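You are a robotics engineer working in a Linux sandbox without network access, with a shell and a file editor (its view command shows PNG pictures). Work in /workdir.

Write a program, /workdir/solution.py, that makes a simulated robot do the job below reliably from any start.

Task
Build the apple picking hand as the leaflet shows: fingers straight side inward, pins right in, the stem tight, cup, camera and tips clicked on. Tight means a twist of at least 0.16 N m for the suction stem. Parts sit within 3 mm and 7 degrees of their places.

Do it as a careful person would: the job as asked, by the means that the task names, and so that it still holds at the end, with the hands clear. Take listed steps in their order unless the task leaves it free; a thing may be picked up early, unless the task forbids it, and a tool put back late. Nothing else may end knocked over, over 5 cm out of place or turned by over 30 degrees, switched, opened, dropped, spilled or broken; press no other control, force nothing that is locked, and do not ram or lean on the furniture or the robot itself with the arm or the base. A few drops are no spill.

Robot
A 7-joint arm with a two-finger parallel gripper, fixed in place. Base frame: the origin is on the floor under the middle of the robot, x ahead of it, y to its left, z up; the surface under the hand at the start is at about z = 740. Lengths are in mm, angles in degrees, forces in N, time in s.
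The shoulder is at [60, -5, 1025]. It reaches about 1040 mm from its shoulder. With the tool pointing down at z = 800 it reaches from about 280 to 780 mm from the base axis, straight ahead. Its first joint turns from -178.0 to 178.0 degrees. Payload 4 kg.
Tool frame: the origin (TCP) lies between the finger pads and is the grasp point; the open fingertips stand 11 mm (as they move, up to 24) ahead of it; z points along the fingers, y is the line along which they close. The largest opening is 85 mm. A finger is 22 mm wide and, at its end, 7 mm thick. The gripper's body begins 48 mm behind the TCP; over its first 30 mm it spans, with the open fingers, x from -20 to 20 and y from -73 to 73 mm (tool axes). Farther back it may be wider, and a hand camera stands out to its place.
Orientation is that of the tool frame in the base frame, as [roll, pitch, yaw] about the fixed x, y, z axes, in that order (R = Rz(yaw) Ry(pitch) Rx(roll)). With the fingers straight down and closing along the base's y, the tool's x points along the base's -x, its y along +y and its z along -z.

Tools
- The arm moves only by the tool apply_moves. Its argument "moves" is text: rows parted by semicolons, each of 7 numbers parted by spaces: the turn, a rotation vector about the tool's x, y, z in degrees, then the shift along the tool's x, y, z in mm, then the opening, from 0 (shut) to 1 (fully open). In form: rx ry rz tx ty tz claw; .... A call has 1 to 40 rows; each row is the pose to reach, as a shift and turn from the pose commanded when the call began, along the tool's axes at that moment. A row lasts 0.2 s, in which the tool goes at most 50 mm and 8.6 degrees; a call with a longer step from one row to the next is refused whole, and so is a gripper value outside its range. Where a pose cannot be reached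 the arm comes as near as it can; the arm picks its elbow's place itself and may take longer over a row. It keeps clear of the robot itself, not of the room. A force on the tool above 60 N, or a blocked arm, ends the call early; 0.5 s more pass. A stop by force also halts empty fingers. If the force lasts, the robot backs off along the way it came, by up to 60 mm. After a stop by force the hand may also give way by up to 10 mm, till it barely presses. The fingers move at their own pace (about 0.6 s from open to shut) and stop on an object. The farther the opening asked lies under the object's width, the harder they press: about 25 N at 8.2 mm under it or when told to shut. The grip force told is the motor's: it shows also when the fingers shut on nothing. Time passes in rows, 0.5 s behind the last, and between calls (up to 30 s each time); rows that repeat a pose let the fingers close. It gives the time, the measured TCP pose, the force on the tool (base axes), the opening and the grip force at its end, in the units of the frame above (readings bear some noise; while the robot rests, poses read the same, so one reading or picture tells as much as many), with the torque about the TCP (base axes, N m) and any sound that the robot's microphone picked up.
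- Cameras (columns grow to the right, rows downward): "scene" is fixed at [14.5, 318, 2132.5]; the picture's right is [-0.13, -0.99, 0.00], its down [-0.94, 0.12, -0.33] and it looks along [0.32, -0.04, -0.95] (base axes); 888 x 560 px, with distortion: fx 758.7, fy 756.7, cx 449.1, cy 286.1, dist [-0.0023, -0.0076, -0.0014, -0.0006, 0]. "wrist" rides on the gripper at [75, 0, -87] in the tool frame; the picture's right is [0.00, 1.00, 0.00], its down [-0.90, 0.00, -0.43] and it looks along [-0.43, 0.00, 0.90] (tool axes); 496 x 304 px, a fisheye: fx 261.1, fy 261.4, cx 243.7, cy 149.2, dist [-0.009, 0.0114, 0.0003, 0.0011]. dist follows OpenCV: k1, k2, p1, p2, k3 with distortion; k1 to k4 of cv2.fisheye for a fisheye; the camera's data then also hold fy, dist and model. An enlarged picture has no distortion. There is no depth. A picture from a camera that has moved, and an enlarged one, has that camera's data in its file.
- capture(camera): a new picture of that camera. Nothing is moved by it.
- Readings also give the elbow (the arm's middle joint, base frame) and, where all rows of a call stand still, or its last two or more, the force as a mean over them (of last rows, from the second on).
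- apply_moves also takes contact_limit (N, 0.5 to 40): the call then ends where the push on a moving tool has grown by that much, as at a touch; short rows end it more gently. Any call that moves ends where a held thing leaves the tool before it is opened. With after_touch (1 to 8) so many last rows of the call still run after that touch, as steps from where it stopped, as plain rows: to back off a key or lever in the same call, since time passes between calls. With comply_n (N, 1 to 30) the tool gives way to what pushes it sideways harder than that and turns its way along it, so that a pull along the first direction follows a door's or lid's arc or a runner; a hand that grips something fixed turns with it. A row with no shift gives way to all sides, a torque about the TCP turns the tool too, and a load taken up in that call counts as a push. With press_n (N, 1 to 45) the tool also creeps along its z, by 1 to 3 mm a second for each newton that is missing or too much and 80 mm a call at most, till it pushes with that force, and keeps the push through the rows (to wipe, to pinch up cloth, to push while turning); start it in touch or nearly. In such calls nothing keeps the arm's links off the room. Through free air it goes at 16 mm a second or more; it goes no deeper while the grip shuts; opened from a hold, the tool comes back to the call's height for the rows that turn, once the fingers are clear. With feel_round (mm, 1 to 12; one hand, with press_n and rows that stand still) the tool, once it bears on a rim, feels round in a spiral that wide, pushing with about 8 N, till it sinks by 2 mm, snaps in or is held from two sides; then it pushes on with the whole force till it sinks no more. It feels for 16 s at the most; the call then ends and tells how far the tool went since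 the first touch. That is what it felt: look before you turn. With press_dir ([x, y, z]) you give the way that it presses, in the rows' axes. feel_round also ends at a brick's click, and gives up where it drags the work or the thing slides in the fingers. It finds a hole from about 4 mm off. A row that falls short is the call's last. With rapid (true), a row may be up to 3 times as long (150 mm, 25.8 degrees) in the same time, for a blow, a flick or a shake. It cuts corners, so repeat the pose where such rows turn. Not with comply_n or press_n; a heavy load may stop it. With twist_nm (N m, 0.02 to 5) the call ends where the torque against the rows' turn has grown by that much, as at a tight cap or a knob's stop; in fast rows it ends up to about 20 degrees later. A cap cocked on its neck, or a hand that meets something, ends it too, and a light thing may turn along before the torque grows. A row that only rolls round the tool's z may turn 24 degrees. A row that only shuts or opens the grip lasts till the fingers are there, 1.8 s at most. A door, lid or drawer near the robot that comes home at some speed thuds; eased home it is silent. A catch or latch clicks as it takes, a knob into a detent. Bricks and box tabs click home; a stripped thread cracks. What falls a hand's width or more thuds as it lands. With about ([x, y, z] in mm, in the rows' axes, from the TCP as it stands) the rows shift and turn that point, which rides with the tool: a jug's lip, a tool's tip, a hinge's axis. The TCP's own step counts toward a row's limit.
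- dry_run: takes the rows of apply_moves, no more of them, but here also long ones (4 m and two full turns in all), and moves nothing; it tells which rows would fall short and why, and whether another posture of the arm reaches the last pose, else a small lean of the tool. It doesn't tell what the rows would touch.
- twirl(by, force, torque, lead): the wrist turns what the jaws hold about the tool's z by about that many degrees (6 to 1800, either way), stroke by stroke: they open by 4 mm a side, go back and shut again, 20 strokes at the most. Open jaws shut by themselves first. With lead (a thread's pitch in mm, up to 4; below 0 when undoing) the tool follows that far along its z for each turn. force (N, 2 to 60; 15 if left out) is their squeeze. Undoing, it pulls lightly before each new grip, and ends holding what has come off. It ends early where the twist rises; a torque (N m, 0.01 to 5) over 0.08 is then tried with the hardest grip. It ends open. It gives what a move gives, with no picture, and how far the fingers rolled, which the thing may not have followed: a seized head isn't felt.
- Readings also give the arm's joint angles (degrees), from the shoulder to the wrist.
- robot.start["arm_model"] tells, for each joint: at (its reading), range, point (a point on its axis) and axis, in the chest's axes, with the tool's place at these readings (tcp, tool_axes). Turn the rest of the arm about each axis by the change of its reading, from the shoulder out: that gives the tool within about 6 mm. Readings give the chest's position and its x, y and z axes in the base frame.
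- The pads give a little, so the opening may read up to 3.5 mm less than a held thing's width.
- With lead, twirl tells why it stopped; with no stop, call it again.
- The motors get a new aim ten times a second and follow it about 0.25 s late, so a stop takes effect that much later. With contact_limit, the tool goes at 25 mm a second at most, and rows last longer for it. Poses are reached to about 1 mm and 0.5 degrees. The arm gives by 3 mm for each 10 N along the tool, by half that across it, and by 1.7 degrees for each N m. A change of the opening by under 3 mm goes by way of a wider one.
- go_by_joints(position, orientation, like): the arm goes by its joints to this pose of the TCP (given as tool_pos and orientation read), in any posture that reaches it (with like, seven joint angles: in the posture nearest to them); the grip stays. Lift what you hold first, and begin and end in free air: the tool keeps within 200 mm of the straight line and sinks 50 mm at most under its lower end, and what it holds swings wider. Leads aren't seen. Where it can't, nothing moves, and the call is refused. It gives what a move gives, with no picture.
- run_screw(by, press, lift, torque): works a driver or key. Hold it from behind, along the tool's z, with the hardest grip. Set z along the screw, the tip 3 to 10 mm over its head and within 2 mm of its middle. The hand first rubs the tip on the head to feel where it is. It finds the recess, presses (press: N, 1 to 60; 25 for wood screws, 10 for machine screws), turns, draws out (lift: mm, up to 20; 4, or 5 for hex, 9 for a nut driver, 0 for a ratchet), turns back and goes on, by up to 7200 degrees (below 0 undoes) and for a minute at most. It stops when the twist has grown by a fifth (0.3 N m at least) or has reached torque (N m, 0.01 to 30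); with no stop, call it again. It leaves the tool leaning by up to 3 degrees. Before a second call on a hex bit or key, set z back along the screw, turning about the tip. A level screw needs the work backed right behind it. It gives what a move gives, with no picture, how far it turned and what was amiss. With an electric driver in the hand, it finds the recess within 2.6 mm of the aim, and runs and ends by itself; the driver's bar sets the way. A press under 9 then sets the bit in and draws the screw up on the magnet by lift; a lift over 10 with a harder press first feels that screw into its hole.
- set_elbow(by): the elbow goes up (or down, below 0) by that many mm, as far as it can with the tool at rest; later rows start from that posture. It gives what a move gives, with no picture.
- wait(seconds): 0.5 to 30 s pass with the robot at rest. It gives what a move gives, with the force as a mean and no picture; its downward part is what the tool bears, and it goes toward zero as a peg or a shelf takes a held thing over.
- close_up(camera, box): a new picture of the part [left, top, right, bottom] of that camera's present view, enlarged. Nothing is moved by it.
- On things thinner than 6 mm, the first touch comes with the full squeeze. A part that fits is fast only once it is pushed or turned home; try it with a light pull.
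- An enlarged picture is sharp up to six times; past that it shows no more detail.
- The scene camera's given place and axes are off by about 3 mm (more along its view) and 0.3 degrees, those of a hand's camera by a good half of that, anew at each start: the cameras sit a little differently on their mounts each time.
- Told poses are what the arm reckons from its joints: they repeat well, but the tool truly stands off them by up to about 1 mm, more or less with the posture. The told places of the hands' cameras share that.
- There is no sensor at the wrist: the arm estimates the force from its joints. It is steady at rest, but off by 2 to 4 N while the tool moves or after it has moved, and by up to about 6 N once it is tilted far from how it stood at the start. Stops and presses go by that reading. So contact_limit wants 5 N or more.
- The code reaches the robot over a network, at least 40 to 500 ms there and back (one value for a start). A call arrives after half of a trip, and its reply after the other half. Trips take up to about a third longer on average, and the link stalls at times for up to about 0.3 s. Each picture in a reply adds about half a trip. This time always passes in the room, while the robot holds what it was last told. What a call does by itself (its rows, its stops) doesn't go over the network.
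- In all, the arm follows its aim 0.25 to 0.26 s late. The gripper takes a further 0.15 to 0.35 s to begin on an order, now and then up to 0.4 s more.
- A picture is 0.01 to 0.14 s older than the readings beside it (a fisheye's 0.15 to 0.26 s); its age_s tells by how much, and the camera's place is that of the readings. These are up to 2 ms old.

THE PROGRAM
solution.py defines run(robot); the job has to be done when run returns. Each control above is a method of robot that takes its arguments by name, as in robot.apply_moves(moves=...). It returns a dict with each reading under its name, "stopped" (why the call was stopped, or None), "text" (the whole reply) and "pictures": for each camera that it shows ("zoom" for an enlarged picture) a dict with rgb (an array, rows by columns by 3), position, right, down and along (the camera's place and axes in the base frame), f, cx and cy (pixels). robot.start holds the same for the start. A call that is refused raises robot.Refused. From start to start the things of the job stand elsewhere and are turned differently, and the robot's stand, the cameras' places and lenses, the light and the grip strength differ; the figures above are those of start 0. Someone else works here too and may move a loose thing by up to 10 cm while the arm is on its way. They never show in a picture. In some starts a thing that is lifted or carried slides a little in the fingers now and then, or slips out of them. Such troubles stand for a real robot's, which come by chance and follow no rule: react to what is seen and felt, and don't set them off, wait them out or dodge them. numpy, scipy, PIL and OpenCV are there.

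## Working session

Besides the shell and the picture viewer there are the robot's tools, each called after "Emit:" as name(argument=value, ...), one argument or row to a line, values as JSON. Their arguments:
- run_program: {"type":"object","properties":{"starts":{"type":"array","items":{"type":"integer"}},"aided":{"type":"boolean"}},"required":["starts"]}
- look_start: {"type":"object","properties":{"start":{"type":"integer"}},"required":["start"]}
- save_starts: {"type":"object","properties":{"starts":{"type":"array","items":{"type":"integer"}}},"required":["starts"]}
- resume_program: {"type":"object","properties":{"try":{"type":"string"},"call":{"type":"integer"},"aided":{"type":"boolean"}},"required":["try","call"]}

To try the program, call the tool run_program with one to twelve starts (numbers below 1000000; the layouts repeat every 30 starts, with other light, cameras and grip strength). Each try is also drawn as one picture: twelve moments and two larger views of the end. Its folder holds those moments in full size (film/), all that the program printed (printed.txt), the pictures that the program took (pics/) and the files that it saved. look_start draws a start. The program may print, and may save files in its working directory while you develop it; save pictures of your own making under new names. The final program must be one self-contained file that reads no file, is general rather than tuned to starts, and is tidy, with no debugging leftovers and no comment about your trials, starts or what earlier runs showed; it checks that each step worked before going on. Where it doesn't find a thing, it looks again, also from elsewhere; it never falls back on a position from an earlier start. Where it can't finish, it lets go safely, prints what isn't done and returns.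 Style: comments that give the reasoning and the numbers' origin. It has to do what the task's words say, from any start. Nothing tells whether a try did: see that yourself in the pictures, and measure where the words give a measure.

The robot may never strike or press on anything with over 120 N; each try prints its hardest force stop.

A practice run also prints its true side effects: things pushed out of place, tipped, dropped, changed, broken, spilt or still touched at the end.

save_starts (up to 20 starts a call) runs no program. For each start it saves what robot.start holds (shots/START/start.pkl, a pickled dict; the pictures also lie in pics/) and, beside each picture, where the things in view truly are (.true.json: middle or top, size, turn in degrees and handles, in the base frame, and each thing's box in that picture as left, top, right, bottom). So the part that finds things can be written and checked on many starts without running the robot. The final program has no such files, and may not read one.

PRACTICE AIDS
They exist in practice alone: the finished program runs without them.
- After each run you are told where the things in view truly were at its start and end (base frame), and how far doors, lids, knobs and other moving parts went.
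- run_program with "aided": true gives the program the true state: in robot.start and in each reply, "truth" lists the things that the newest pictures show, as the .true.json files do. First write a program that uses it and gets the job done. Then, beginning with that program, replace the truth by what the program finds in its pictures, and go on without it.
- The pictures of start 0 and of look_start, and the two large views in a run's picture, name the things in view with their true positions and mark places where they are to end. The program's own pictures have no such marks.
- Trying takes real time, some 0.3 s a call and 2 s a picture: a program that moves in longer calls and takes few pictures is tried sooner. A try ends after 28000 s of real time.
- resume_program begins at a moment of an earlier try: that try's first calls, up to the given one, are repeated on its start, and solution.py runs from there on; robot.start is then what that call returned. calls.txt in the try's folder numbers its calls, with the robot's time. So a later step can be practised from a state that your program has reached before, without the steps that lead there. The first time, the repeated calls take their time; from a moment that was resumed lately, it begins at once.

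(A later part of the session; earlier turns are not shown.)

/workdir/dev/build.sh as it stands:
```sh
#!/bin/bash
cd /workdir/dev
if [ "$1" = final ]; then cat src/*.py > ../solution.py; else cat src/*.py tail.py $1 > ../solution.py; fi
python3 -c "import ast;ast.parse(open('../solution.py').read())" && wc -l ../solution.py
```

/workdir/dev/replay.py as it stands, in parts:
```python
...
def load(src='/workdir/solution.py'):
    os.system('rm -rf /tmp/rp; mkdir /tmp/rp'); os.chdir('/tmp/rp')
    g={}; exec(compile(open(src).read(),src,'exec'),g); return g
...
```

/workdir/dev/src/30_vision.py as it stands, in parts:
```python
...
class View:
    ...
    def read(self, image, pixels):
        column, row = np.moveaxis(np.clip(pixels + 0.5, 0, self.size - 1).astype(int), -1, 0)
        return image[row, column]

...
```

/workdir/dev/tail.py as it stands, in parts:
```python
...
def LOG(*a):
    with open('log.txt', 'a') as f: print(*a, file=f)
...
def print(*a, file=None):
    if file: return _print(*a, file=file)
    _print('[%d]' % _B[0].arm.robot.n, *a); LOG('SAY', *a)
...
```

Emit:
run_program(
  starts=[45,127,46,48,49,75,76,77,78,120,121,122],
)

```text
start 45: the program crashed; ended at 49 s after 27 calls; force stops 0; side effects: picker filter is still touched; picture: runs/024_start45/film.png
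truly, at the start (base frame, mm): picker finger middle [578.0, 467.0, 805.0], turned -92.0 degrees; locking pin middle [580.0, 118.0, 774.0], turned -89.0 degrees; picker finger middle [576.0, 417.0, 805.0], turned -92.0 degrees; locking pin middle [581.0, 68.0, 774.0], turned -89.0 degrees; picker finger middle [574.0, 367.0, 805.0], turned -92.0 degrees; locking pin middle [582.0, 18.0, 774.0], turned -89.0 degrees; air filter middle [375.0, 62.0, 753.0], turned -172.0 degrees; finger tip middle [501.0, 382.0, 752.0], turned 10.0 degrees; finger tip middle [359.0, 368.0, 752.0], turned -75.0 degrees; finger tip middle [508.0, 525.0, 752.0], turned 44.0 degrees; suction stem middle [452.0, 231.0, 758.0], turned 7.0 degrees; suction cup middle [476.0, 45.0, 759.0], turned 178.0 degrees; camera module middle [628.0, -175.0, 757.0], turned 180.0 degrees; pin holder middle [576.0, 68.0, 762.0], turned -89.0 degrees; camera holder middle [550.0, -120.0, 752.0], turned -90.0 degrees
truly, at the end (base frame, mm): picker finger middle [578.0, 467.0, 805.0], turned -92.0 degrees; picker finger middle [576.0, 417.0, 805.0], turned -92.0 degrees; picker finger middle [574.0, 367.0, 805.0], turned -92.0 degrees; air filter middle [551.0, 211.0, 824.0], turned -172.0 degrees; finger tip middle [501.0, 382.0, 752.0], turned 10.0 degrees; finger tip middle [359.0, 368.0, 752.0], turned -75.0 degrees; finger tip middle [508.0, 525.0, 752.0], turned 44.0 degrees; suction stem middle [452.0, 231.0, 758.0], turned 7.0 degrees; suction cup middle [476.0, 45.0, 759.0], turned 178.0 degrees; camera module middle [628.0, -175.0, 757.0], turned 180.0 degrees; pin holder middle [576.0, 68.0, 762.0], turned -89.0 degrees; finger holder middle [577.0, 423.0, 754.0], turned -92.0 degrees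; leaflet middle [805.0, 290.0, 873.0], turned -83.0 degrees; camera holder middle [550.0, -120.0, 752.0], turned -90.0 degrees
Traceback (most recent call last):
numpy._core._exceptions._UFuncOutputCastingError: Cannot cast ufunc 'multiply' output from dtype('float64') to dtype('bool') with casting rule 'same_kind'

During handling of the above exception, another exception occurred:

Traceback (most recent call last):
  File "solution.py", line 2254, in run
    try: _run(r)
         ~~~~^^^
  File "solution.py", line 2136, in run
    builder.build()
    ~~~~~~~~~~~~~^^
  File "solution.py", line 2115, in build
    self.fit_all(kind)
    ~~~~~~~~~~~~^^^^^^
  File "solution.py", line 2095, in fit_all
    self.put()
    ~~~~~~~~^^
  File "solution.py", line 1952, in put
    elif not self.insert(visit):
             ~~~~~~~~~~~^^^^^^^
  File "solution.py", line 2207, in g
    r = f(self, *a, **k); after(self, r, pre, *a); return r
                          ~~~~~^^^^^^^^^^^^^^^^^^
  File "solution.py", line 2234, in <lambda>
    _wrap(Builder, 'insert', lambda s, r, p, v: LOG('INSERT', s.kind.name, np.round(r, 2), s.arm.sounds))
                                                                           ~~~~~~~~^^^^^^
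numpy._core._exceptions._UFuncOutputCastingError: Cannot cast ufunc 'multiply' output from dtype('float64') to dtype('bool') with casting rule 'same_kind'

start 127: the program crashed; ended at 40 s after 25 calls; force stops 0; side effects: picker filter is still touched; picture: runs/024_start127/film.png
truly, at the start (base frame, mm): picker finger middle [717.0, 243.0, 805.0], turned -65.0 degrees; locking pin middle [695.0, -102.0, 774.0], turned -84.0 degrees; picker finger middle [738.0, 198.0, 805.0], turned -65.0 degrees; locking pin middle [700.0, -151.0, 774.0], turned -84.0 degrees; picker finger middle [759.0, 153.0, 805.0], turned -65.0 degrees; locking pin middle [706.0, -201.0, 774.0], turned -84.0 degrees; air filter middle [661.0, -18.0, 753.0], turned -83.0 degrees; finger tip middle [570.0, 223.0, 752.0], turned 123.0 degrees; finger tip middle [508.0, 119.0, 752.0], turned -90.0 degrees; finger tip middle [573.0, 150.0, 752.0], turned -47.0 degrees; suction stem middle [738.0, 28.0, 758.0], turned -90.0 degrees; suction cup middle [615.0, -121.0, 759.0], turned -80.0 degrees; camera module middle [549.0, -34.0, 757.0], turned 43.0 degrees; pin holder middle [696.0, -152.0, 762.0], turned -84.0 degrees; camera holder middle [650.0, -270.0, 752.0], turned -90.0 degrees
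truly, at the end (base frame, mm): picker finger middle [717.0, 243.0, 805.0], turned -65.0 degrees; locking pin middle [695.0, -102.0, 774.0], turned -84.0 degrees; picker finger middle [738.0, 198.0, 805.0], turned -65.0 degrees; picker finger middle [759.0, 153.0, 805.0], turned -65.0 degrees; air filter middle [651.0, 60.0, 824.0], turned -82.0 degrees; finger tip middle [570.0, 223.0, 752.0], turned 123.0 degrees; finger tip middle [508.0, 119.0, 752.0], turned -90.0 degrees; finger tip middle [573.0, 150.0, 752.0], turned -47.0 degrees; suction stem middle [738.0, 28.0, 758.0], turned -90.0 degrees; suction cup middle [615.0, -121.0, 759.0], turned -80.0 degrees; camera module middle [549.0, -34.0, 757.0], turned 43.0 degrees; finger holder middle [735.0, 204.0, 754.0], turned -65.0 degrees; pin holder middle [696.0, -152.0, 762.0], turned -84.0 degrees; leaflet middle [924.0, 55.0, 873.0], turned -93.0 degrees; camera holder middle [650.0, -270.0, 752.0], turned -90.0 degrees
Traceback (most recent call last):
numpy._core._exceptions._UFuncOutputCastingError: Cannot cast ufunc 'multiply' output from dtype('float64') to dtype('bool') with casting rule 'same_kind'

During handling of the above exception, another exception occurred:

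Traceback (most recent call last):
  File "solution.py", line 2254, in run
    try: _run(r)
         ~~~~^^^
  File "solution.py", line 2136, in run
    builder.build()
    ~~~~~~~~~~~~~^^
  File "solution.py", line 2115, in build
    self.fit_all(kind)
    ~~~~~~~~~~~~^^^^^^
  File "solution.py", line 2095, in fit_all
    self.put()
    ~~~~~~~~^^
  File "solution.py", line 1952, in put
    elif not self.insert(visit):
             ~~~~~~~~~~~^^^^^^^
  File "solution.py", line 2207, in g
    r = f(self, *a, **k); after(self, r, pre, *a); return r
                          ~~~~~^^^^^^^^^^^^^^^^^^
  File "solution.py", line 2234, in <lambda>
    _wrap(Builder, 'insert', lambda s, r, p, v: LOG('INSERT', s.kind.name, np.round(r, 2), s.arm.sounds))
                                                                           ~~~~~~~~^^^^^^
numpy._core._exceptions._UFuncOutputCastingError: Cannot cast ufunc 'multiply' output from dtype('float64') to dtype('bool') with casting rule 'same_kind'

start 46: the program crashed; ended at 54 s after 27 calls; force stops 0; side effects: picker filter is still touched; picture: runs/024_start46/film.png
truly, at the start (base frame, mm): picker finger middle [647.0, 319.0, 805.0], turned -103.0 degrees; locking pin middle [662.0, -152.0, 774.0], turned -88.0 degrees; picker finger middle [636.0, 270.0, 805.0], turned -103.0 degrees; locking pin middle [663.0, -202.0, 774.0], turned -88.0 degrees; picker finger middle [625.0, 221.0, 805.0], turned -103.0 degrees; locking pin middle [665.0, -252.0, 774.0], turned -88.0 degrees; air filter middle [424.0, -338.0, 753.0], turned 176.0 degrees; finger tip middle [606.0, 89.0, 752.0], turned -5.0 degrees; finger tip middle [435.0, 169.0, 752.0], turned -168.0 degrees; finger tip middle [562.0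, 139.0, 752.0], turned 3.0 degrees; suction stem middle [591.0, -106.0, 758.0], turned -172.0 degrees; suction cup middle [575.0, -233.0, 759.0], turned 16.0 degrees; camera module middle [698.0, -28.0, 757.0], turned -140.0 degrees; camera holder middle [600.0, -320.0, 752.0], turned -90.0 degrees; pin holder middle [658.0, -202.0, 762.0], turned -88.0 degrees
truly, at the end (base frame, mm): picker finger middle [647.0, 319.0, 805.0], turned -103.0 degrees; locking pin middle [662.0, -152.0, 774.0], turned -88.0 degrees; picker finger middle [636.0, 270.0, 805.0], turned -103.0 degrees; locking pin middle [663.0, -202.0, 774.0], turned -88.0 degrees; picker finger middle [625.0, 221.0, 805.0], turned -103.0 degrees; locking pin middle [665.0, -252.0, 774.0], turned -88.0 degrees; air filter middle [601.0, 10.0, 824.0], turned -128.0 degrees; finger tip middle [606.0, 89.0, 752.0], turned -5.0 degrees; finger tip middle [435.0, 169.0, 752.0], turned -168.0 degrees; finger tip middle [562.0, 139.0, 752.0], turned 3.0 degrees; suction stem middle [591.0, -106.0, 758.0], turned -172.0 degrees; suction cup middle [575.0, -233.0, 759.0], turned 16.0 degrees; camera module middle [698.0, -28.0, 757.0], turned -140.0 degrees; pin holder middle [658.0, -202.0, 762.0], turned -88.0 degrees; leaflet middle [862.0, 53.0, 873.0], turned -95.0 degrees; finger holder middle [638.0, 277.0, 754.0], turned -103.0 degrees
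Traceback (most recent call last):
numpy._core._exceptions._UFuncOutputCastingError: Cannot cast ufunc 'multiply' output from dtype('float64') to dtype('bool') with casting rule 'same_kind'

During handling of the above exception, another exception occurred:

Traceback (most recent call last):
  File "solution.py", line 2254, in run
    try: _run(r)
         ~~~~^^^
  File "solution.py", line 2136, in run
    builder.build()
    ~~~~~~~~~~~~~^^
  File "solution.py", line 2115, in build
    self.fit_all(kind)
    ~~~~~~~~~~~~^^^^^^
  File "solution.py", line 2095, in fit_all
    self.put()
    ~~~~~~~~^^
  File "solution.py", line 1952, in put
    elif not self.insert(visit):
             ~~~~~~~~~~~^^^^^^^
  File "solution.py", line 2207, in g
    r = f(self, *a, **k); after(self, r, pre, *a); return r
                          ~~~~~^^^^^^^^^^^^^^^^^^
  File "solution.py", line 2234, in <lambda>
    _wrap(Builder, 'insert', lambda s, r, p, v: LOG('INSERT', s.kind.name, np.round(r, 2), s.arm.sounds))
                                                                           ~~~~~~~~^^^^^^
numpy._core._exceptions._UFuncOutputCastingError: Cannot cast ufunc 'multiply' output from dtype('float64') to dtype('bool') with casting rule 'same_kind'

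start 48: the program crashed; ended at 39 s after 24 calls; force stops 0; side effects: picker filter is still touched; picture: runs/024_start48/film.png
truly, at the start (base frame, mm): picker finger middle [610.0, 316.0, 805.0], turned -105.0 degrees; locking pin middle [628.0, -55.0, 774.0], turned -123.0 degrees; picker finger middle [597.0, 268.0, 805.0], turned -105.0 degrees; locking pin middle [601.0, -97.0, 774.0], turned -123.0 degrees; picker finger middle [585.0, 219.0, 805.0], turned -105.0 degrees; locking pin middle [573.0, -139.0, 774.0], turned -123.0 degrees; air filter middle [666.0, 85.0, 753.0], turned 40.0 degrees; finger tip middle [412.0, 126.0, 752.0], turned -129.0 degrees; finger tip middle [428.0, 257.0, 752.0], turned -86.0 degrees; finger tip middle [485.0, 318.0, 752.0], turned -117.0 degrees; suction stem middle [366.0, 62.0, 758.0], turned 5.0 degrees; suction cup middle [443.0, -243.0, 759.0], turned -22.0 degrees; camera module middle [496.0, -273.0, 757.0], turned -109.0 degrees; finger holder middle [599.0, 274.0, 754.0], turned -105.0 degrees
truly, at the end (base frame, mm): picker finger middle [610.0, 316.0, 805.0], turned -105.0 degrees; locking pin middle [628.0, -55.0, 774.0], turned -123.0 degrees; picker finger middle [597.0, 268.0, 805.0], turned -105.0 degrees; locking pin middle [601.0, -97.0, 774.0], turned -123.0 degrees; picker finger middle [585.0, 219.0, 805.0], turned -105.0 degrees; locking pin middle [573.0, -139.0, 774.0], turned -123.0 degrees; air filter middle [550.0, 110.0, 824.0], turned 40.0 degrees; finger tip middle [412.0, 126.0, 752.0], turned -129.0 degrees; finger tip middle [428.0, 257.0, 752.0], turned -86.0 degrees; finger tip middle [485.0, 318.0, 752.0], turned -117.0 degrees; suction stem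 middle [366.0, 62.0, 758.0], turned 5.0 degrees; suction cup middle [443.0, -243.0, 759.0], turned -22.0 degrees; camera module middle [496.0, -273.0, 757.0], turned -109.0 degrees; finger holder middle [599.0, 274.0, 754.0], turned -105.0 degrees; pin holder middle [597.0, -94.0, 762.0], turned -123.0 degrees; leaflet middle [811.0, 194.0, 873.0], turned -85.0 degrees
Traceback (most recent call last):
numpy._core._exceptions._UFuncOutputCastingError: Cannot cast ufunc 'multiply' output from dtype('float64') to dtype('bool') with casting rule 'same_kind'

During handling of the above exception, another exception occurred:

Traceback (most recent call last):
  File "solution.py", line 2254, in run
    try: _run(r)
         ~~~~^^^
  File "solution.py", line 2136, in run
    builder.build()
    ~~~~~~~~~~~~~^^
  File "solution.py", line 2115, in build
    self.fit_all(kind)
    ~~~~~~~~~~~~^^^^^^
  File "solution.py", line 2095, in fit_all
    self.put()
    ~~~~~~~~^^
  File "solution.py", line 1952, in put
    elif not self.insert(visit):
             ~~~~~~~~~~~^^^^^^^
  File "solution.py", line 2207, in g
    r = f(self, *a, **k); after(self, r, pre, *a); return r
                          ~~~~~^^^^^^^^^^^^^^^^^^
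  File "solution.py", line 2234, in <lambda>
    _wrap(Builder, 'insert', lambda s, r, p, v: LOG('INSERT', s.kind.name, np.round(r, 2), s.arm.sounds))
                                                                           ~~~~~~~~^^^^^^
numpy._core._exceptions._UFuncOutputCastingError: Cannot cast ufunc 'multiply' output from dtype('float64') to dtype('bool') with casting rule 'same_kind'

start 49: the program crashed; ended at 43 s after 24 calls; force stops 0; side effects: picker filter is still touched; picture: runs/024_start49/film.png
truly, at the start (base frame, mm): picker finger middle [695.0, 335.0, 805.0], turned -97.0 degrees; locking pin middle [671.0, 19.0, 774.0], turned -67.0 degrees; picker finger middle [689.0, 285.0, 805.0], turned -97.0 degrees; locking pin middle [690.0, -27.0, 774.0], turned -67.0 degrees; picker finger middle [682.0, 236.0, 805.0], turned -97.0 degrees; locking pin middle [710.0, -73.0, 774.0], turned -67.0 degrees; air filter middle [547.0, 91.0, 753.0], turned -7.0 degrees; finger tip middle [410.0, 186.0, 752.0], turned -43.0 degrees; finger tip middle [433.0, 273.0, 752.0], turned 20.0 degrees; finger tip middle [642.0, 437.0, 752.0], turned 163.0 degrees; suction stem middle [537.0, 44.0, 758.0], turned -103.0 degrees; suction cup middle [479.0, -170.0, 759.0], turned 0.0 degrees; camera module middle [634.0, -238.0, 757.0], turned 114.0 degrees
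truly, at the end (base frame, mm): picker finger middle [695.0, 335.0, 805.0], turned -97.0 degrees; locking pin middle [671.0, 19.0, 774.0], turned -67.0 degrees; picker finger middle [689.0, 285.0, 805.0], turned -97.0 degrees; locking pin middle [690.0, -27.0, 774.0], turned -67.0 degrees; picker finger middle [682.0, 236.0, 805.0], turned -97.0 degrees; locking pin middle [710.0, -73.0, 774.0], turned -67.0 degrees; air filter middle [600.0, 161.0, 824.0], turned -7.0 degrees; finger tip middle [410.0, 186.0, 752.0], turned -43.0 degrees; finger tip middle [433.0, 273.0, 752.0], turned 20.0 degrees; finger tip middle [642.0, 437.0, 752.0], turned 163.0 degrees; suction stem middle [537.0, 44.0, 758.0], turned -103.0 degrees; suction cup middle [479.0, -170.0, 759.0], turned 0.0 degrees; camera module middle [634.0, -238.0, 757.0], turned 114.0 degrees; finger holder middle [690.0, 292.0, 754.0], turned -97.0 degrees; pin holder middle [686.0, -29.0, 762.0], turned -67.0 degrees; leaflet middle [879.0, 279.0, 873.0], turned -93.0 degrees
Traceback (most recent call last):
numpy._core._exceptions._UFuncOutputCastingError: Cannot cast ufunc 'multiply' output from dtype('float64') to dtype('bool') with casting rule 'same_kind'

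During handling of the above exception, another exception occurred:

Traceback (most recent call last):
  File "solution.py", line 2254, in run
    try: _run(r)
         ~~~~^^^
  File "solution.py", line 2136, in run
    builder.build()
    ~~~~~~~~~~~~~^^
  File "solution.py", line 2115, in build
    self.fit_all(kind)
    ~~~~~~~~~~~~^^^^^^
  File "solution.py", line 2095, in fit_all
    self.put()
    ~~~~~~~~^^
  File "solution.py", line 1952, in put
    elif not self.insert(visit):
             ~~~~~~~~~~~^^^^^^^
  File "solution.py", line 2207, in g
    r = f(self, *a, **k); after(self, r, pre, *a); return r
                          ~~~~~^^^^^^^^^^^^^^^^^^
  File "solution.py", line 2234, in <lambda>
    _wrap(Builder, 'insert', lambda s, r, p, v: LOG('INSERT', s.kind.name, np.round(r, 2), s.arm.sounds))
                                                                           ~~~~~~~~^^^^^^
numpy._core._exceptions._UFuncOutputCastingError: Cannot cast ufunc 'multiply' output from dtype('float64') to dtype('bool') with casting rule 'same_kind'

start 75: the program crashed; ended at 42 s after 24 calls; force stops 0; side effects: picker filter is still touched; picture: runs/024_start75/film.png
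truly, at the start (base frame, mm): picker finger middle [578.0, 467.0, 805.0], turned -92.0 degrees; locking pin middle [580.0, 118.0, 774.0], turned -89.0 degrees; picker finger middle [576.0, 417.0, 805.0], turned -92.0 degrees; locking pin middle [581.0, 68.0, 774.0], turned -89.0 degrees; picker finger middle [574.0, 367.0, 805.0], turned -92.0 degrees; locking pin middle [582.0, 18.0, 774.0], turned -89.0 degrees; air filter middle [375.0, 62.0, 753.0], turned -172.0 degrees; finger tip middle [501.0, 382.0, 752.0], turned 10.0 degrees; finger tip middle [359.0, 368.0, 752.0], turned -75.0 degrees; finger tip middle [508.0, 525.0, 752.0], turned 44.0 degrees; suction stem middle [452.0, 231.0, 758.0], turned 7.0 degrees; suction cup middle [476.0, 45.0, 759.0], turned 178.0 degrees; camera module middle [628.0, -175.0, 757.0], turned 180.0 degrees; finger holder middle [577.0, 423.0, 754.0], turned -92.0 degrees; pin holder middle [576.0, 68.0, 762.0], turned -89.0 degrees; leaflet middle [805.0, 290.0, 873.0], turned -83.0 degrees
truly, at the end (base frame, mm): picker finger middle [578.0, 467.0, 805.0], turned -92.0 degrees; locking pin middle [580.0, 118.0, 774.0], turned -89.0 degrees; picker finger middle [576.0, 417.0, 805.0], turned -92.0 degrees; locking pin middle [581.0, 68.0, 774.0], turned -89.0 degrees; picker finger middle [574.0, 367.0, 805.0], turned -92.0 degrees; locking pin middle [582.0, 18.0, 774.0], turned -89.0 degrees; air filter middle [550.0, 210.0, 824.0], turned -172.0 degrees; finger tip middle [501.0, 382.0, 752.0], turned 10.0 degrees; finger tip middle [359.0, 368.0, 752.0], turned -75.0 degrees; finger tip middle [508.0, 525.0, 752.0], turned 44.0 degrees; suction stem middle [452.0, 231.0, 758.0], turned 7.0 degrees; suction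 cup middle [476.0, 45.0, 759.0], turned 178.0 degrees; camera module middle [628.0, -175.0, 757.0], turned 180.0 degrees; pin holder middle [576.0, 68.0, 762.0], turned -89.0 degrees; finger holder middle [577.0, 423.0, 754.0], turned -92.0 degrees; leaflet middle [805.0, 290.0, 873.0], turned -83.0 degrees
Traceback (most recent call last):
numpy._core._exceptions._UFuncOutputCastingError: Cannot cast ufunc 'multiply' output from dtype('float64') to dtype('bool') with casting rule 'same_kind'

During handling of the above exception, another exception occurred:

Traceback (most recent call last):
  File "solution.py", line 2254, in run
    try: _run(r)
         ~~~~^^^
  File "solution.py", line 2136, in run
    builder.build()
    ~~~~~~~~~~~~~^^
  File "solution.py", line 2115, in build
    self.fit_all(kind)
    ~~~~~~~~~~~~^^^^^^
  File "solution.py", line 2095, in fit_all
    self.put()
    ~~~~~~~~^^
  File "solution.py", line 1952, in put
    elif not self.insert(visit):
             ~~~~~~~~~~~^^^^^^^
  File "solution.py", line 2207, in g
    r = f(self, *a, **k); after(self, r, pre, *a); return r
                          ~~~~~^^^^^^^^^^^^^^^^^^
  File "solution.py", line 2234, in <lambda>
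    _wrap(Builder, 'insert', lambda s, r, p, v: LOG('INSERT', s.kind.name, np.round(r, 2), s.arm.sounds))
                                                                           ~~~~~~~~^^^^^^
numpy._core._exceptions._UFuncOutputCastingError: Cannot cast ufunc 'multiply' output from dtype('float64') to dtype('bool') with casting rule 'same_kind'

start 76: the program crashed; ended at 42 s after 24 calls; force stops 0; side effects: picker filter is still touched; picture: runs/024_start76/film.png
truly, at the start (base frame, mm): picker finger middle [647.0, 319.0, 805.0], turned -103.0 degrees; locking pin middle [662.0, -152.0, 774.0], turned -88.0 degrees; picker finger middle [636.0, 270.0, 805.0], turned -103.0 degrees; locking pin middle [663.0, -202.0, 774.0], turned -88.0 degrees; picker finger middle [625.0, 221.0, 805.0], turned -103.0 degrees; locking pin middle [665.0, -252.0, 774.0], turned -88.0 degrees; air filter middle [424.0, -338.0, 753.0], turned 176.0 degrees; finger tip middle [606.0, 89.0, 752.0], turned -5.0 degrees; finger tip middle [435.0, 169.0, 752.0], turned -168.0 degrees; finger tip middle [562.0, 139.0, 752.0], turned 3.0 degrees; suction stem middle [591.0, -106.0, 758.0], turned -172.0 degrees; suction cup middle [575.0, -233.0, 759.0], turned 16.0 degrees; camera module middle [698.0, -28.0, 757.0], turned -140.0 degrees; camera holder middle [600.0, -320.0, 752.0], turned -90.0 degrees
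truly, at the end (base frame, mm): picker finger middle [647.0, 319.0, 805.0], turned -103.0 degrees; locking pin middle [662.0, -152.0, 774.0], turned -88.0 degrees; picker finger middle [636.0, 270.0, 805.0], turned -103.0 degrees; locking pin middle [663.0, -202.0, 774.0], turned -88.0 degrees; picker finger middle [625.0, 221.0, 805.0], turned -103.0 degrees; locking pin middle [665.0, -252.0, 774.0], turned -88.0 degrees; air filter middle [601.0, 10.0, 824.0], turned -138.0 degrees; finger tip middle [606.0, 89.0, 752.0], turned -5.0 degrees; finger tip middle [435.0, 169.0, 752.0], turned -168.0 degrees; finger tip middle [562.0, 139.0, 752.0], turned 3.0 degrees; suction stem middle [591.0, -106.0, 758.0], turned -172.0 degrees; suction cup middle [575.0, -233.0, 759.0], turned 16.0 degrees; camera module middle [698.0, -28.0, 757.0], turned -140.0 degrees; pin holder middle [658.0, -202.0, 762.0], turned -88.0 degrees; leaflet middle [862.0, 53.0, 873.0], turned -95.0 degrees; finger holder middle [638.0, 277.0, 754.0], turned -103.0 degrees
Traceback (most recent call last):
numpy._core._exceptions._UFuncOutputCastingError: Cannot cast ufunc 'multiply' output from dtype('float64') to dtype('bool') with casting rule 'same_kind'

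During handling of the above exception, another exception occurred:

Traceback (most recent call last):
  File "solution.py", line 2254, in run
    try: _run(r)
         ~~~~^^^
  File "solution.py", line 2136, in run
    builder.build()
    ~~~~~~~~~~~~~^^
  File "solution.py", line 2115, in build
    self.fit_all(kind)
    ~~~~~~~~~~~~^^^^^^
  File "solution.py", line 2095, in fit_all
    self.put()
    ~~~~~~~~^^
  File "solution.py", line 1952, in put
    elif not self.insert(visit):
             ~~~~~~~~~~~^^^^^^^
  File "solution.py", line 2207, in g
    r = f(self, *a, **k); after(self, r, pre, *a); return r
                          ~~~~~^^^^^^^^^^^^^^^^^^
  File "solution.py", line 2234, in <lambda>
    _wrap(Builder, 'insert', lambda s, r, p, v: LOG('INSERT', s.kind.name, np.round(r, 2), s.arm.sounds))
                                                                           ~~~~~~~~^^^^^^
numpy._core._exceptions._UFuncOutputCastingError: Cannot cast ufunc 'multiply' output from dtype('float64') to dtype('bool') with casting rule 'same_kind'

start 77: the program crashed; ended at 40 s after 24 calls; force stops 0; side effects: picker filter is still touched; picture: runs/024_start77/film.png
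truly, at the start (base frame, mm): picker finger middle [653.0, 350.0, 805.0], turned -96.0 degrees; locking pin middle [627.0, 48.0, 774.0], turned -86.0 degrees; picker finger middle [648.0, 300.0, 805.0], turned -96.0 degrees; locking pin middle [631.0, -2.0, 774.0], turned -86.0 degrees; picker finger middle [643.0, 251.0, 805.0], turned -96.0 degrees; locking pin middle [635.0, -52.0, 774.0], turned -86.0 degrees; air filter middle [528.0, 74.0, 753.0], turned 81.0 degrees; finger tip middle [479.0, 259.0, 752.0], turned -111.0 degrees; finger tip middle [558.0, 375.0, 752.0], turned -176.0 degrees; finger tip middle [481.0, 337.0, 752.0], turned 179.0 degrees; suction stem middle [553.0, -28.0, 758.0], turned 48.0 degrees; suction cup middle [482.0, -72.0, 759.0], turned 3.0 degrees; camera module middle [735.0, -139.0, 757.0], turned -94.0 degrees; finger holder middle [649.0, 307.0, 754.0], turned -96.0 degrees; leaflet middle [819.0, 235.0, 873.0], turned -91.0 degrees; pin holder middle [626.0, -2.0, 762.0], turned -86.0 degrees
truly, at the end (base frame, mm): picker finger middle [653.0, 350.0, 805.0], turned -96.0 degrees; locking pin middle [627.0, 48.0, 774.0], turned -86.0 degrees; picker finger middle [648.0, 300.0, 805.0], turned -96.0 degrees; locking pin middle [631.0, -2.0, 774.0], turned -86.0 degrees; picker finger middle [643.0, 251.0, 805.0], turned -96.0 degrees; locking pin middle [635.0, -52.0, 774.0], turned -86.0 degrees; air filter middle [601.0, 160.0, 824.0], turned 81.0 degrees; finger tip middle [479.0, 259.0, 752.0], turned -111.0 degrees; finger tip middle [558.0, 375.0, 752.0], turned -176.0 degrees; finger tip middle [481.0, 337.0, 752.0], turned 179.0 degrees; suction stem middle [553.0, -28.0, 758.0], turned 48.0 degrees; suction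 cup middle [482.0, -72.0, 759.0], turned 3.0 degrees; camera module middle [735.0, -139.0, 757.0], turned -94.0 degrees; finger holder middle [649.0, 307.0, 754.0], turned -96.0 degrees; pin holder middle [626.0, -2.0, 762.0], turned -86.0 degrees; leaflet middle [819.0, 235.0, 873.0], turned -91.0 degrees
Traceback (most recent call last):
numpy._core._exceptions._UFuncOutputCastingError: Cannot cast ufunc 'multiply' output from dtype('float64') to dtype('bool') with casting rule 'same_kind'

During handling of the above exception, another exception occurred:

Traceback (most recent call last):
  File "solution.py", line 2254, in run
    try: _run(r)
         ~~~~^^^
  File "solution.py", line 2136, in run
    builder.build()
    ~~~~~~~~~~~~~^^
  File "solution.py", line 2115, in build
    self.fit_all(kind)
    ~~~~~~~~~~~~^^^^^^
  File "solution.py", line 2095, in fit_all
    self.put()
    ~~~~~~~~^^
  File "solution.py", line 1952, in put
    elif not self.insert(visit):
             ~~~~~~~~~~~^^^^^^^
  File "solution.py", line 2207, in g
    r = f(self, *a, **k); after(self, r, pre, *a); return r
                          ~~~~~^^^^^^^^^^^^^^^^^^
  File "solution.py", line 2234, in <lambda>
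    _wrap(Builder, 'insert', lambda s, r, p, v: LOG('INSERT', s.kind.name, np.round(r, 2), s.arm.sounds))
                                                                           ~~~~~~~~^^^^^^
numpy._core._exceptions._UFuncOutputCastingError: Cannot cast ufunc 'multiply' output from dtype('float64') to dtype('bool') with casting rule 'same_kind'

start 78: the program crashed; ended at 42 s after 24 calls; force stops 0; side effects: picker filter is still touched; picture: runs/024_start78/film.png
truly, at the start (base frame, mm): picker finger middle [610.0, 316.0, 805.0], turned -105.0 degrees; locking pin middle [628.0, -55.0, 774.0], turned -123.0 degrees; picker finger middle [597.0, 268.0, 805.0], turned -105.0 degrees; locking pin middle [601.0, -97.0, 774.0], turned -123.0 degrees; picker finger middle [585.0, 219.0, 805.0], turned -105.0 degrees; locking pin middle [573.0, -139.0, 774.0], turned -123.0 degrees; air filter middle [666.0, 85.0, 753.0], turned 40.0 degrees; finger tip middle [412.0, 126.0, 752.0], turned -129.0 degrees; finger tip middle [428.0, 257.0, 752.0], turned -86.0 degrees; finger tip middle [485.0, 318.0, 752.0], turned -117.0 degrees; suction stem middle [366.0, 62.0, 758.0], turned 5.0 degrees; suction cup middle [443.0, -243.0, 759.0], turned -22.0 degrees; camera module middle [496.0, -273.0, 757.0], turned -109.0 degrees; finger holder middle [599.0, 274.0, 754.0], turned -105.0 degrees
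truly, at the end (base frame, mm): picker finger middle [610.0, 316.0, 805.0], turned -105.0 degrees; locking pin middle [628.0, -55.0, 774.0], turned -123.0 degrees; picker finger middle [597.0, 268.0, 805.0], turned -105.0 degrees; locking pin middle [601.0, -97.0, 774.0], turned -123.0 degrees; picker finger middle [585.0, 219.0, 805.0], turned -105.0 degrees; locking pin middle [573.0, -139.0, 774.0], turned -123.0 degrees; air filter middle [551.0, 110.0, 824.0], turned 41.0 degrees; finger tip middle [412.0, 126.0, 752.0], turned -129.0 degrees; finger tip middle [428.0, 257.0, 752.0], turned -86.0 degrees; finger tip middle [485.0, 318.0, 752.0], turned -117.0 degrees; suction stem middle [366.0, 62.0, 758.0], turned 5.0 degrees; suction cup middle [443.0, -243.0, 759.0], turned -22.0 degrees; camera module middle [496.0, -273.0, 757.0], turned -109.0 degrees; finger holder middle [599.0, 274.0, 754.0], turned -105.0 degrees; pin holder middle [597.0, -94.0, 762.0], turned -123.0 degrees; leaflet middle [811.0, 194.0, 873.0], turned -85.0 degrees
Traceback (most recent call last):
numpy._core._exceptions._UFuncOutputCastingError: Cannot cast ufunc 'multiply' output from dtype('float64') to dtype('bool') with casting rule 'same_kind'

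During handling of the above exception, another exception occurred:

Traceback (most recent call last):
  File "solution.py", line 2254, in run
    try: _run(r)
         ~~~~^^^
  File "solution.py", line 2136, in run
    builder.build()
    ~~~~~~~~~~~~~^^
  File "solution.py", line 2115, in build
    self.fit_all(kind)
    ~~~~~~~~~~~~^^^^^^
  File "solution.py", line 2095, in fit_all
    self.put()
    ~~~~~~~~^^
  File "solution.py", line 1952, in put
    elif not self.insert(visit):
             ~~~~~~~~~~~^^^^^^^
  File "solution.py", line 2207, in g
    r = f(self, *a, **k); after(self, r, pre, *a); return r
                          ~~~~~^^^^^^^^^^^^^^^^^^
  File "solution.py", line 2234, in <lambda>
    _wrap(Builder, 'insert', lambda s, r, p, v: LOG('INSERT', s.kind.name, np.round(r, 2), s.arm.sounds))
                                                                           ~~~~~~~~^^^^^^
numpy._core._exceptions._UFuncOutputCastingError: Cannot cast ufunc 'multiply' output from dtype('float64') to dtype('bool') with casting rule 'same_kind'

start 120: the program crashed; ended at 51 s after 27 calls; force stops 0; side effects: picker filter is still touched; picture: runs/024_start120/film.png
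truly, at the start (base frame, mm): picker finger middle [520.0, 497.0, 805.0], turned -92.0 degrees; locking pin middle [586.0, 164.0, 774.0], turned -61.0 degrees; picker finger middle [517.0, 447.0, 805.0], turned -92.0 degrees; locking pin middle [610.0, 120.0, 774.0], turned -61.0 degrees; picker finger middle [515.0, 397.0, 805.0], turned -92.0 degrees; locking pin middle [634.0, 76.0, 774.0], turned -61.0 degrees; air filter middle [492.0, -91.0, 753.0], turned -81.0 degrees; finger tip middle [455.0, 357.0, 752.0], turned 74.0 degrees; finger tip middle [349.0, 472.0, 752.0], turned 50.0 degrees; finger tip middle [445.0, 593.0, 752.0], turned 154.0 degrees; suction stem middle [476.0, 182.0, 758.0], turned 55.0 degrees; suction cup middle [452.0, 13.0, 759.0], turned 34.0 degrees; camera module middle [615.0, -27.0, 757.0], turned 41.0 degrees; camera holder middle [550.0, -20.0, 752.0], turned -90.0 degrees; pin holder middle [606.0, 117.0, 762.0], turned -61.0 degrees
truly, at the end (base frame, mm): picker finger middle [520.0, 497.0, 805.0], turned -92.0 degrees; locking pin middle [586.0, 164.0, 774.0], turned -61.0 degrees; picker finger middle [517.0, 447.0, 805.0], turned -92.0 degrees; locking pin middle [610.0, 120.0, 774.0], turned -61.0 degrees; picker finger middle [515.0, 397.0, 805.0], turned -92.0 degrees; locking pin middle [634.0, 76.0, 774.0], turned -61.0 degrees; air filter middle [551.0, 310.0, 824.0], turned -81.0 degrees; finger tip middle [455.0, 357.0, 752.0], turned 74.0 degrees; finger tip middle [349.0, 472.0, 752.0], turned 50.0 degrees; finger tip middle [445.0, 593.0, 752.0], turned 154.0 degrees; suction stem middle [476.0, 182.0, 758.0], turned 55.0 degrees; camera module middle [615.0, -27.0, 757.0], turned 41.0 degrees; finger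 holder middle [518.0, 454.0, 754.0], turned -92.0 degrees; pin holder middle [606.0, 117.0, 762.0], turned -61.0 degrees; leaflet middle [794.0, 180.0, 873.0], turned -93.0 degrees
Traceback (most recent call last):
numpy._core._exceptions._UFuncOutputCastingError: Cannot cast ufunc 'multiply' output from dtype('float64') to dtype('bool') with casting rule 'same_kind'

During handling of the above exception, another exception occurred:

Traceback (most recent call last):
  File "solution.py", line 2254, in run
    try: _run(r)
         ~~~~^^^
  File "solution.py", line 2136, in run
    builder.build()
    ~~~~~~~~~~~~~^^
  File "solution.py", line 2115, in build
    self.fit_all(kind)
    ~~~~~~~~~~~~^^^^^^
  File "solution.py", line 2095, in fit_all
    self.put()
    ~~~~~~~~^^
  File "solution.py", line 1952, in put
    elif not self.insert(visit):
             ~~~~~~~~~~~^^^^^^^
  File "solution.py", line 2207, in g
    r = f(self, *a, **k); after(self, r, pre, *a); return r
                          ~~~~~^^^^^^^^^^^^^^^^^^
  File "solution.py", line 2234, in <lambda>
    _wrap(Builder, 'insert', lambda s, r, p, v: LOG('INSERT', s.kind.name, np.round(r, 2), s.arm.sounds))
                                                                           ~~~~~~~~^^^^^^
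numpy._core._exceptions._UFuncOutputCastingError: Cannot cast ufunc 'multiply' output from dtype('float64') to dtype('bool') with casting rule 'same_kind'

start 121: the program crashed; ended at 53 s after 27 calls; force stops 0; side effects: picker filter is still touched; picture: runs/024_start121/film.png
truly, at the start (base frame, mm): picker finger middle [745.0, 477.0, 805.0], turned -121.0 degrees; locking pin middle [708.0, 101.0, 774.0], turned -90.0 degrees; picker finger middle [720.0, 434.0, 805.0], turned -121.0 degrees; locking pin middle [708.0, 51.0, 774.0], turned -90.0 degrees; picker finger middle [694.0, 391.0, 805.0], turned -121.0 degrees; locking pin middle [708.0, 1.0, 774.0], turned -90.0 degrees; air filter middle [588.0, -69.0, 753.0], turned 170.0 degrees; finger tip middle [561.0, 213.0, 752.0], turned 62.0 degrees; finger tip middle [436.0, 259.0, 752.0], turned 105.0 degrees; finger tip middle [588.0, 458.0, 752.0], turned -95.0 degrees; suction stem middle [479.0, 128.0, 758.0], turned -105.0 degrees; suction cup middle [558.0, 65.0, 759.0], turned -101.0 degrees; camera module middle [767.0, 106.0, 757.0], turned -29.0 degrees; pin holder middle [703.0, 51.0, 762.0], turned -90.0 degrees
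truly, at the end (base frame, mm): picker finger middle [745.0, 477.0, 805.0], turned -121.0 degrees; locking pin middle [708.0, 101.0, 774.0], turned -90.0 degrees; picker finger middle [720.0, 434.0, 805.0], turned -121.0 degrees; locking pin middle [708.0, 51.0, 774.0], turned -90.0 degrees; picker finger middle [694.0, 391.0, 805.0], turned -121.0 degrees; locking pin middle [708.0, 1.0, 774.0], turned -90.0 degrees; air filter middle [650.0, 211.0, 824.0], turned 169.0 degrees; finger tip middle [561.0, 213.0, 752.0], turned 62.0 degrees; finger tip middle [436.0, 259.0, 752.0], turned 105.0 degrees; finger tip middle [588.0, 458.0, 752.0], turned -95.0 degrees; suction stem middle [479.0, 128.0, 758.0], turned -105.0 degrees; suction cup middle [558.0, 65.0, 759.0], turned -101.0 degrees; camera module middle [767.0, 106.0, 757.0], turned -29.0 degrees; pin holder middle [703.0, 51.0, 762.0], turned -90.0 degrees; leaflet middle [914.0, 211.0, 873.0], turned -91.0 degrees; finger holder middle [723.0, 440.0, 754.0], turned -121.0 degrees
Traceback (most recent call last):
numpy._core._exceptions._UFuncOutputCastingError: Cannot cast ufunc 'multiply' output from dtype('float64') to dtype('bool') with casting rule 'same_kind'

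During handling of the above exception, another exception occurred:

Traceback (most recent call last):
  File "solution.py", line 2254, in run
    try: _run(r)
         ~~~~^^^
  File "solution.py", line 2136, in run
    builder.build()
    ~~~~~~~~~~~~~^^
  File "solution.py", line 2115, in build
    self.fit_all(kind)
    ~~~~~~~~~~~~^^^^^^
  File "solution.py", line 2095, in fit_all
    self.put()
    ~~~~~~~~^^
  File "solution.py", line 1952, in put
    elif not self.insert(visit):
             ~~~~~~~~~~~^^^^^^^
  File "solution.py", line 2207, in g
    r = f(self, *a, **k); after(self, r, pre, *a); return r
                          ~~~~~^^^^^^^^^^^^^^^^^^
  File "solution.py", line 2234, in <lambda>
    _wrap(Builder, 'insert', lambda s, r, p, v: LOG('INSERT', s.kind.name, np.round(r, 2), s.arm.sounds))
                                                                           ~~~~~~~~^^^^^^
numpy._core._exceptions._UFuncOutputCastingError: Cannot cast ufunc 'multiply' output from dtype('float64') to dtype('bool') with casting rule 'same_kind'

start 122: the program crashed; ended at 52 s after 27 calls; force stops 0; side effects: picker filter is still touched; picture: runs/024_start122/film.png
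truly, at the start (base frame, mm): picker finger middle [602.0, 525.0, 805.0], turned -91.0 degrees; locking pin middle [635.0, 120.0, 774.0], turned -94.0 degrees; picker finger middle [601.0, 475.0, 805.0], turned -91.0 degrees; locking pin middle [631.0, 71.0, 774.0], turned -94.0 degrees; picker finger middle [600.0, 425.0, 805.0], turned -91.0 degrees; locking pin middle [627.0, 21.0, 774.0], turned -94.0 degrees; air filter middle [662.0, 267.0, 753.0], turned 174.0 degrees; finger tip middle [482.0, 255.0, 752.0], turned 5.0 degrees; finger tip middle [424.0, 339.0, 752.0], turned 79.0 degrees; finger tip middle [540.0, 563.0, 752.0], turned -104.0 degrees; suction stem middle [525.0, 131.0, 758.0], turned 95.0 degrees; suction cup middle [376.0, -8.0, 759.0], turned 108.0 degrees; camera module middle [462.0, 75.0, 757.0], turned -109.0 degrees; pin holder middle [627.0, 71.0, 762.0], turned -94.0 degrees; camera holder middle [600.0, -120.0, 752.0], turned -90.0 degrees
truly, at the end (base frame, mm): picker finger middle [602.0, 525.0, 805.0], turned -91.0 degrees; locking pin middle [635.0, 120.0, 774.0], turned -94.0 degrees; picker finger middle [601.0, 475.0, 805.0], turned -91.0 degrees; locking pin middle [631.0, 71.0, 774.0], turned -94.0 degrees; picker finger middle [600.0, 425.0, 805.0], turned -91.0 degrees; locking pin middle [627.0, 21.0, 774.0], turned -94.0 degrees; air filter middle [601.0, 210.0, 824.0], turned 174.0 degrees; finger tip middle [482.0, 255.0, 752.0], turned 5.0 degrees; finger tip middle [424.0, 339.0, 752.0], turned 79.0 degrees; finger tip middle [540.0, 563.0, 752.0], turned -104.0 degrees; suction stem middle [525.0, 131.0, 758.0], turned 95.0 degrees; suction cup middle [376.0, -8.0, 759.0], turned 108.0 degrees; camera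 module middle [462.0, 75.0, 757.0], turned -109.0 degrees; pin holder middle [627.0, 71.0, 762.0], turned -94.0 degrees; leaflet middle [828.0, 317.0, 873.0], turned -87.0 degrees; finger holder middle [601.0, 482.0, 754.0], turned -91.0 degrees
Traceback (most recent call last):
numpy._core._exceptions._UFuncOutputCastingError: Cannot cast ufunc 'multiply' output from dtype('float64') to dtype('bool') with casting rule 'same_kind'

During handling of the above exception, another exception occurred:

Traceback (most recent call last):
  File "solution.py", line 2254, in run
    try: _run(r)
         ~~~~^^^
  File "solution.py", line 2136, in run
    builder.build()
    ~~~~~~~~~~~~~^^
  File "solution.py", line 2115, in build
    self.fit_all(kind)
    ~~~~~~~~~~~~^^^^^^
  File "solution.py", line 2095, in fit_all
    self.put()
    ~~~~~~~~^^
  File "solution.py", line 1952, in put
    elif not self.insert(visit):
             ~~~~~~~~~~~^^^^^^^
  File "solution.py", line 2207, in g
    r = f(self, *a, **k); after(self, r, pre, *a); return r
                          ~~~~~^^^^^^^^^^^^^^^^^^
  File "solution.py", line 2234, in <lambda>
    _wrap(Builder, 'insert', lambda s, r, p, v: LOG('INSERT', s.kind.name, np.round(r, 2), s.arm.sounds))
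                                                                           ~~~~~~~~^^^^^^
numpy._core._exceptions._UFuncOutputCastingError: Cannot cast ufunc 'multiply' output from dtype('float64') to dtype('bool') with casting rule 'same_kind'
```

```bash
cd /workdir/dev; sed -i "s/s.kind.name, np.round(r, 2), s.arm.sounds/s.kind.name, bool(r), s.arm.sounds/" tail.py; python3 - <<'E'
s=open('tail.py').read()
s=s.replace("""        r = f(self, *a, **k); after(self, r, pre, *a); return r
""","""        r = f(self, *a, **k)
        try: after(self, r, pre, *a)
        except Exception: LOG('HARNESS', _tb.format_exc())
        return r
""")
open('tail.py','w').write(s)
import pickle
print(pickle.load(open('/workdir/shots/45/start.pkl','rb'))['arm_model']['range'])
E
./build.sh; for r in 023_start74 023_start180; do timeout 280 python3 replay.py $r 2>&1 | tail -3; grep -c HARNESS /tmp/rp/log.txt; done
```

```text
[[-175.0, 175.0], [-126.0, 126.0], [-175.0, 175.0], [2.0, 145.0], [-175.0, 175.0], [-117.0, 117.0], [-175.0, 175.0]]
2259 ../solution.py
[295] The hand is built.
[297] calls 297 sim 632.0 real 49
0
[294] The hand is built.
[296] calls 296 sim 674.1 real 42
0
```

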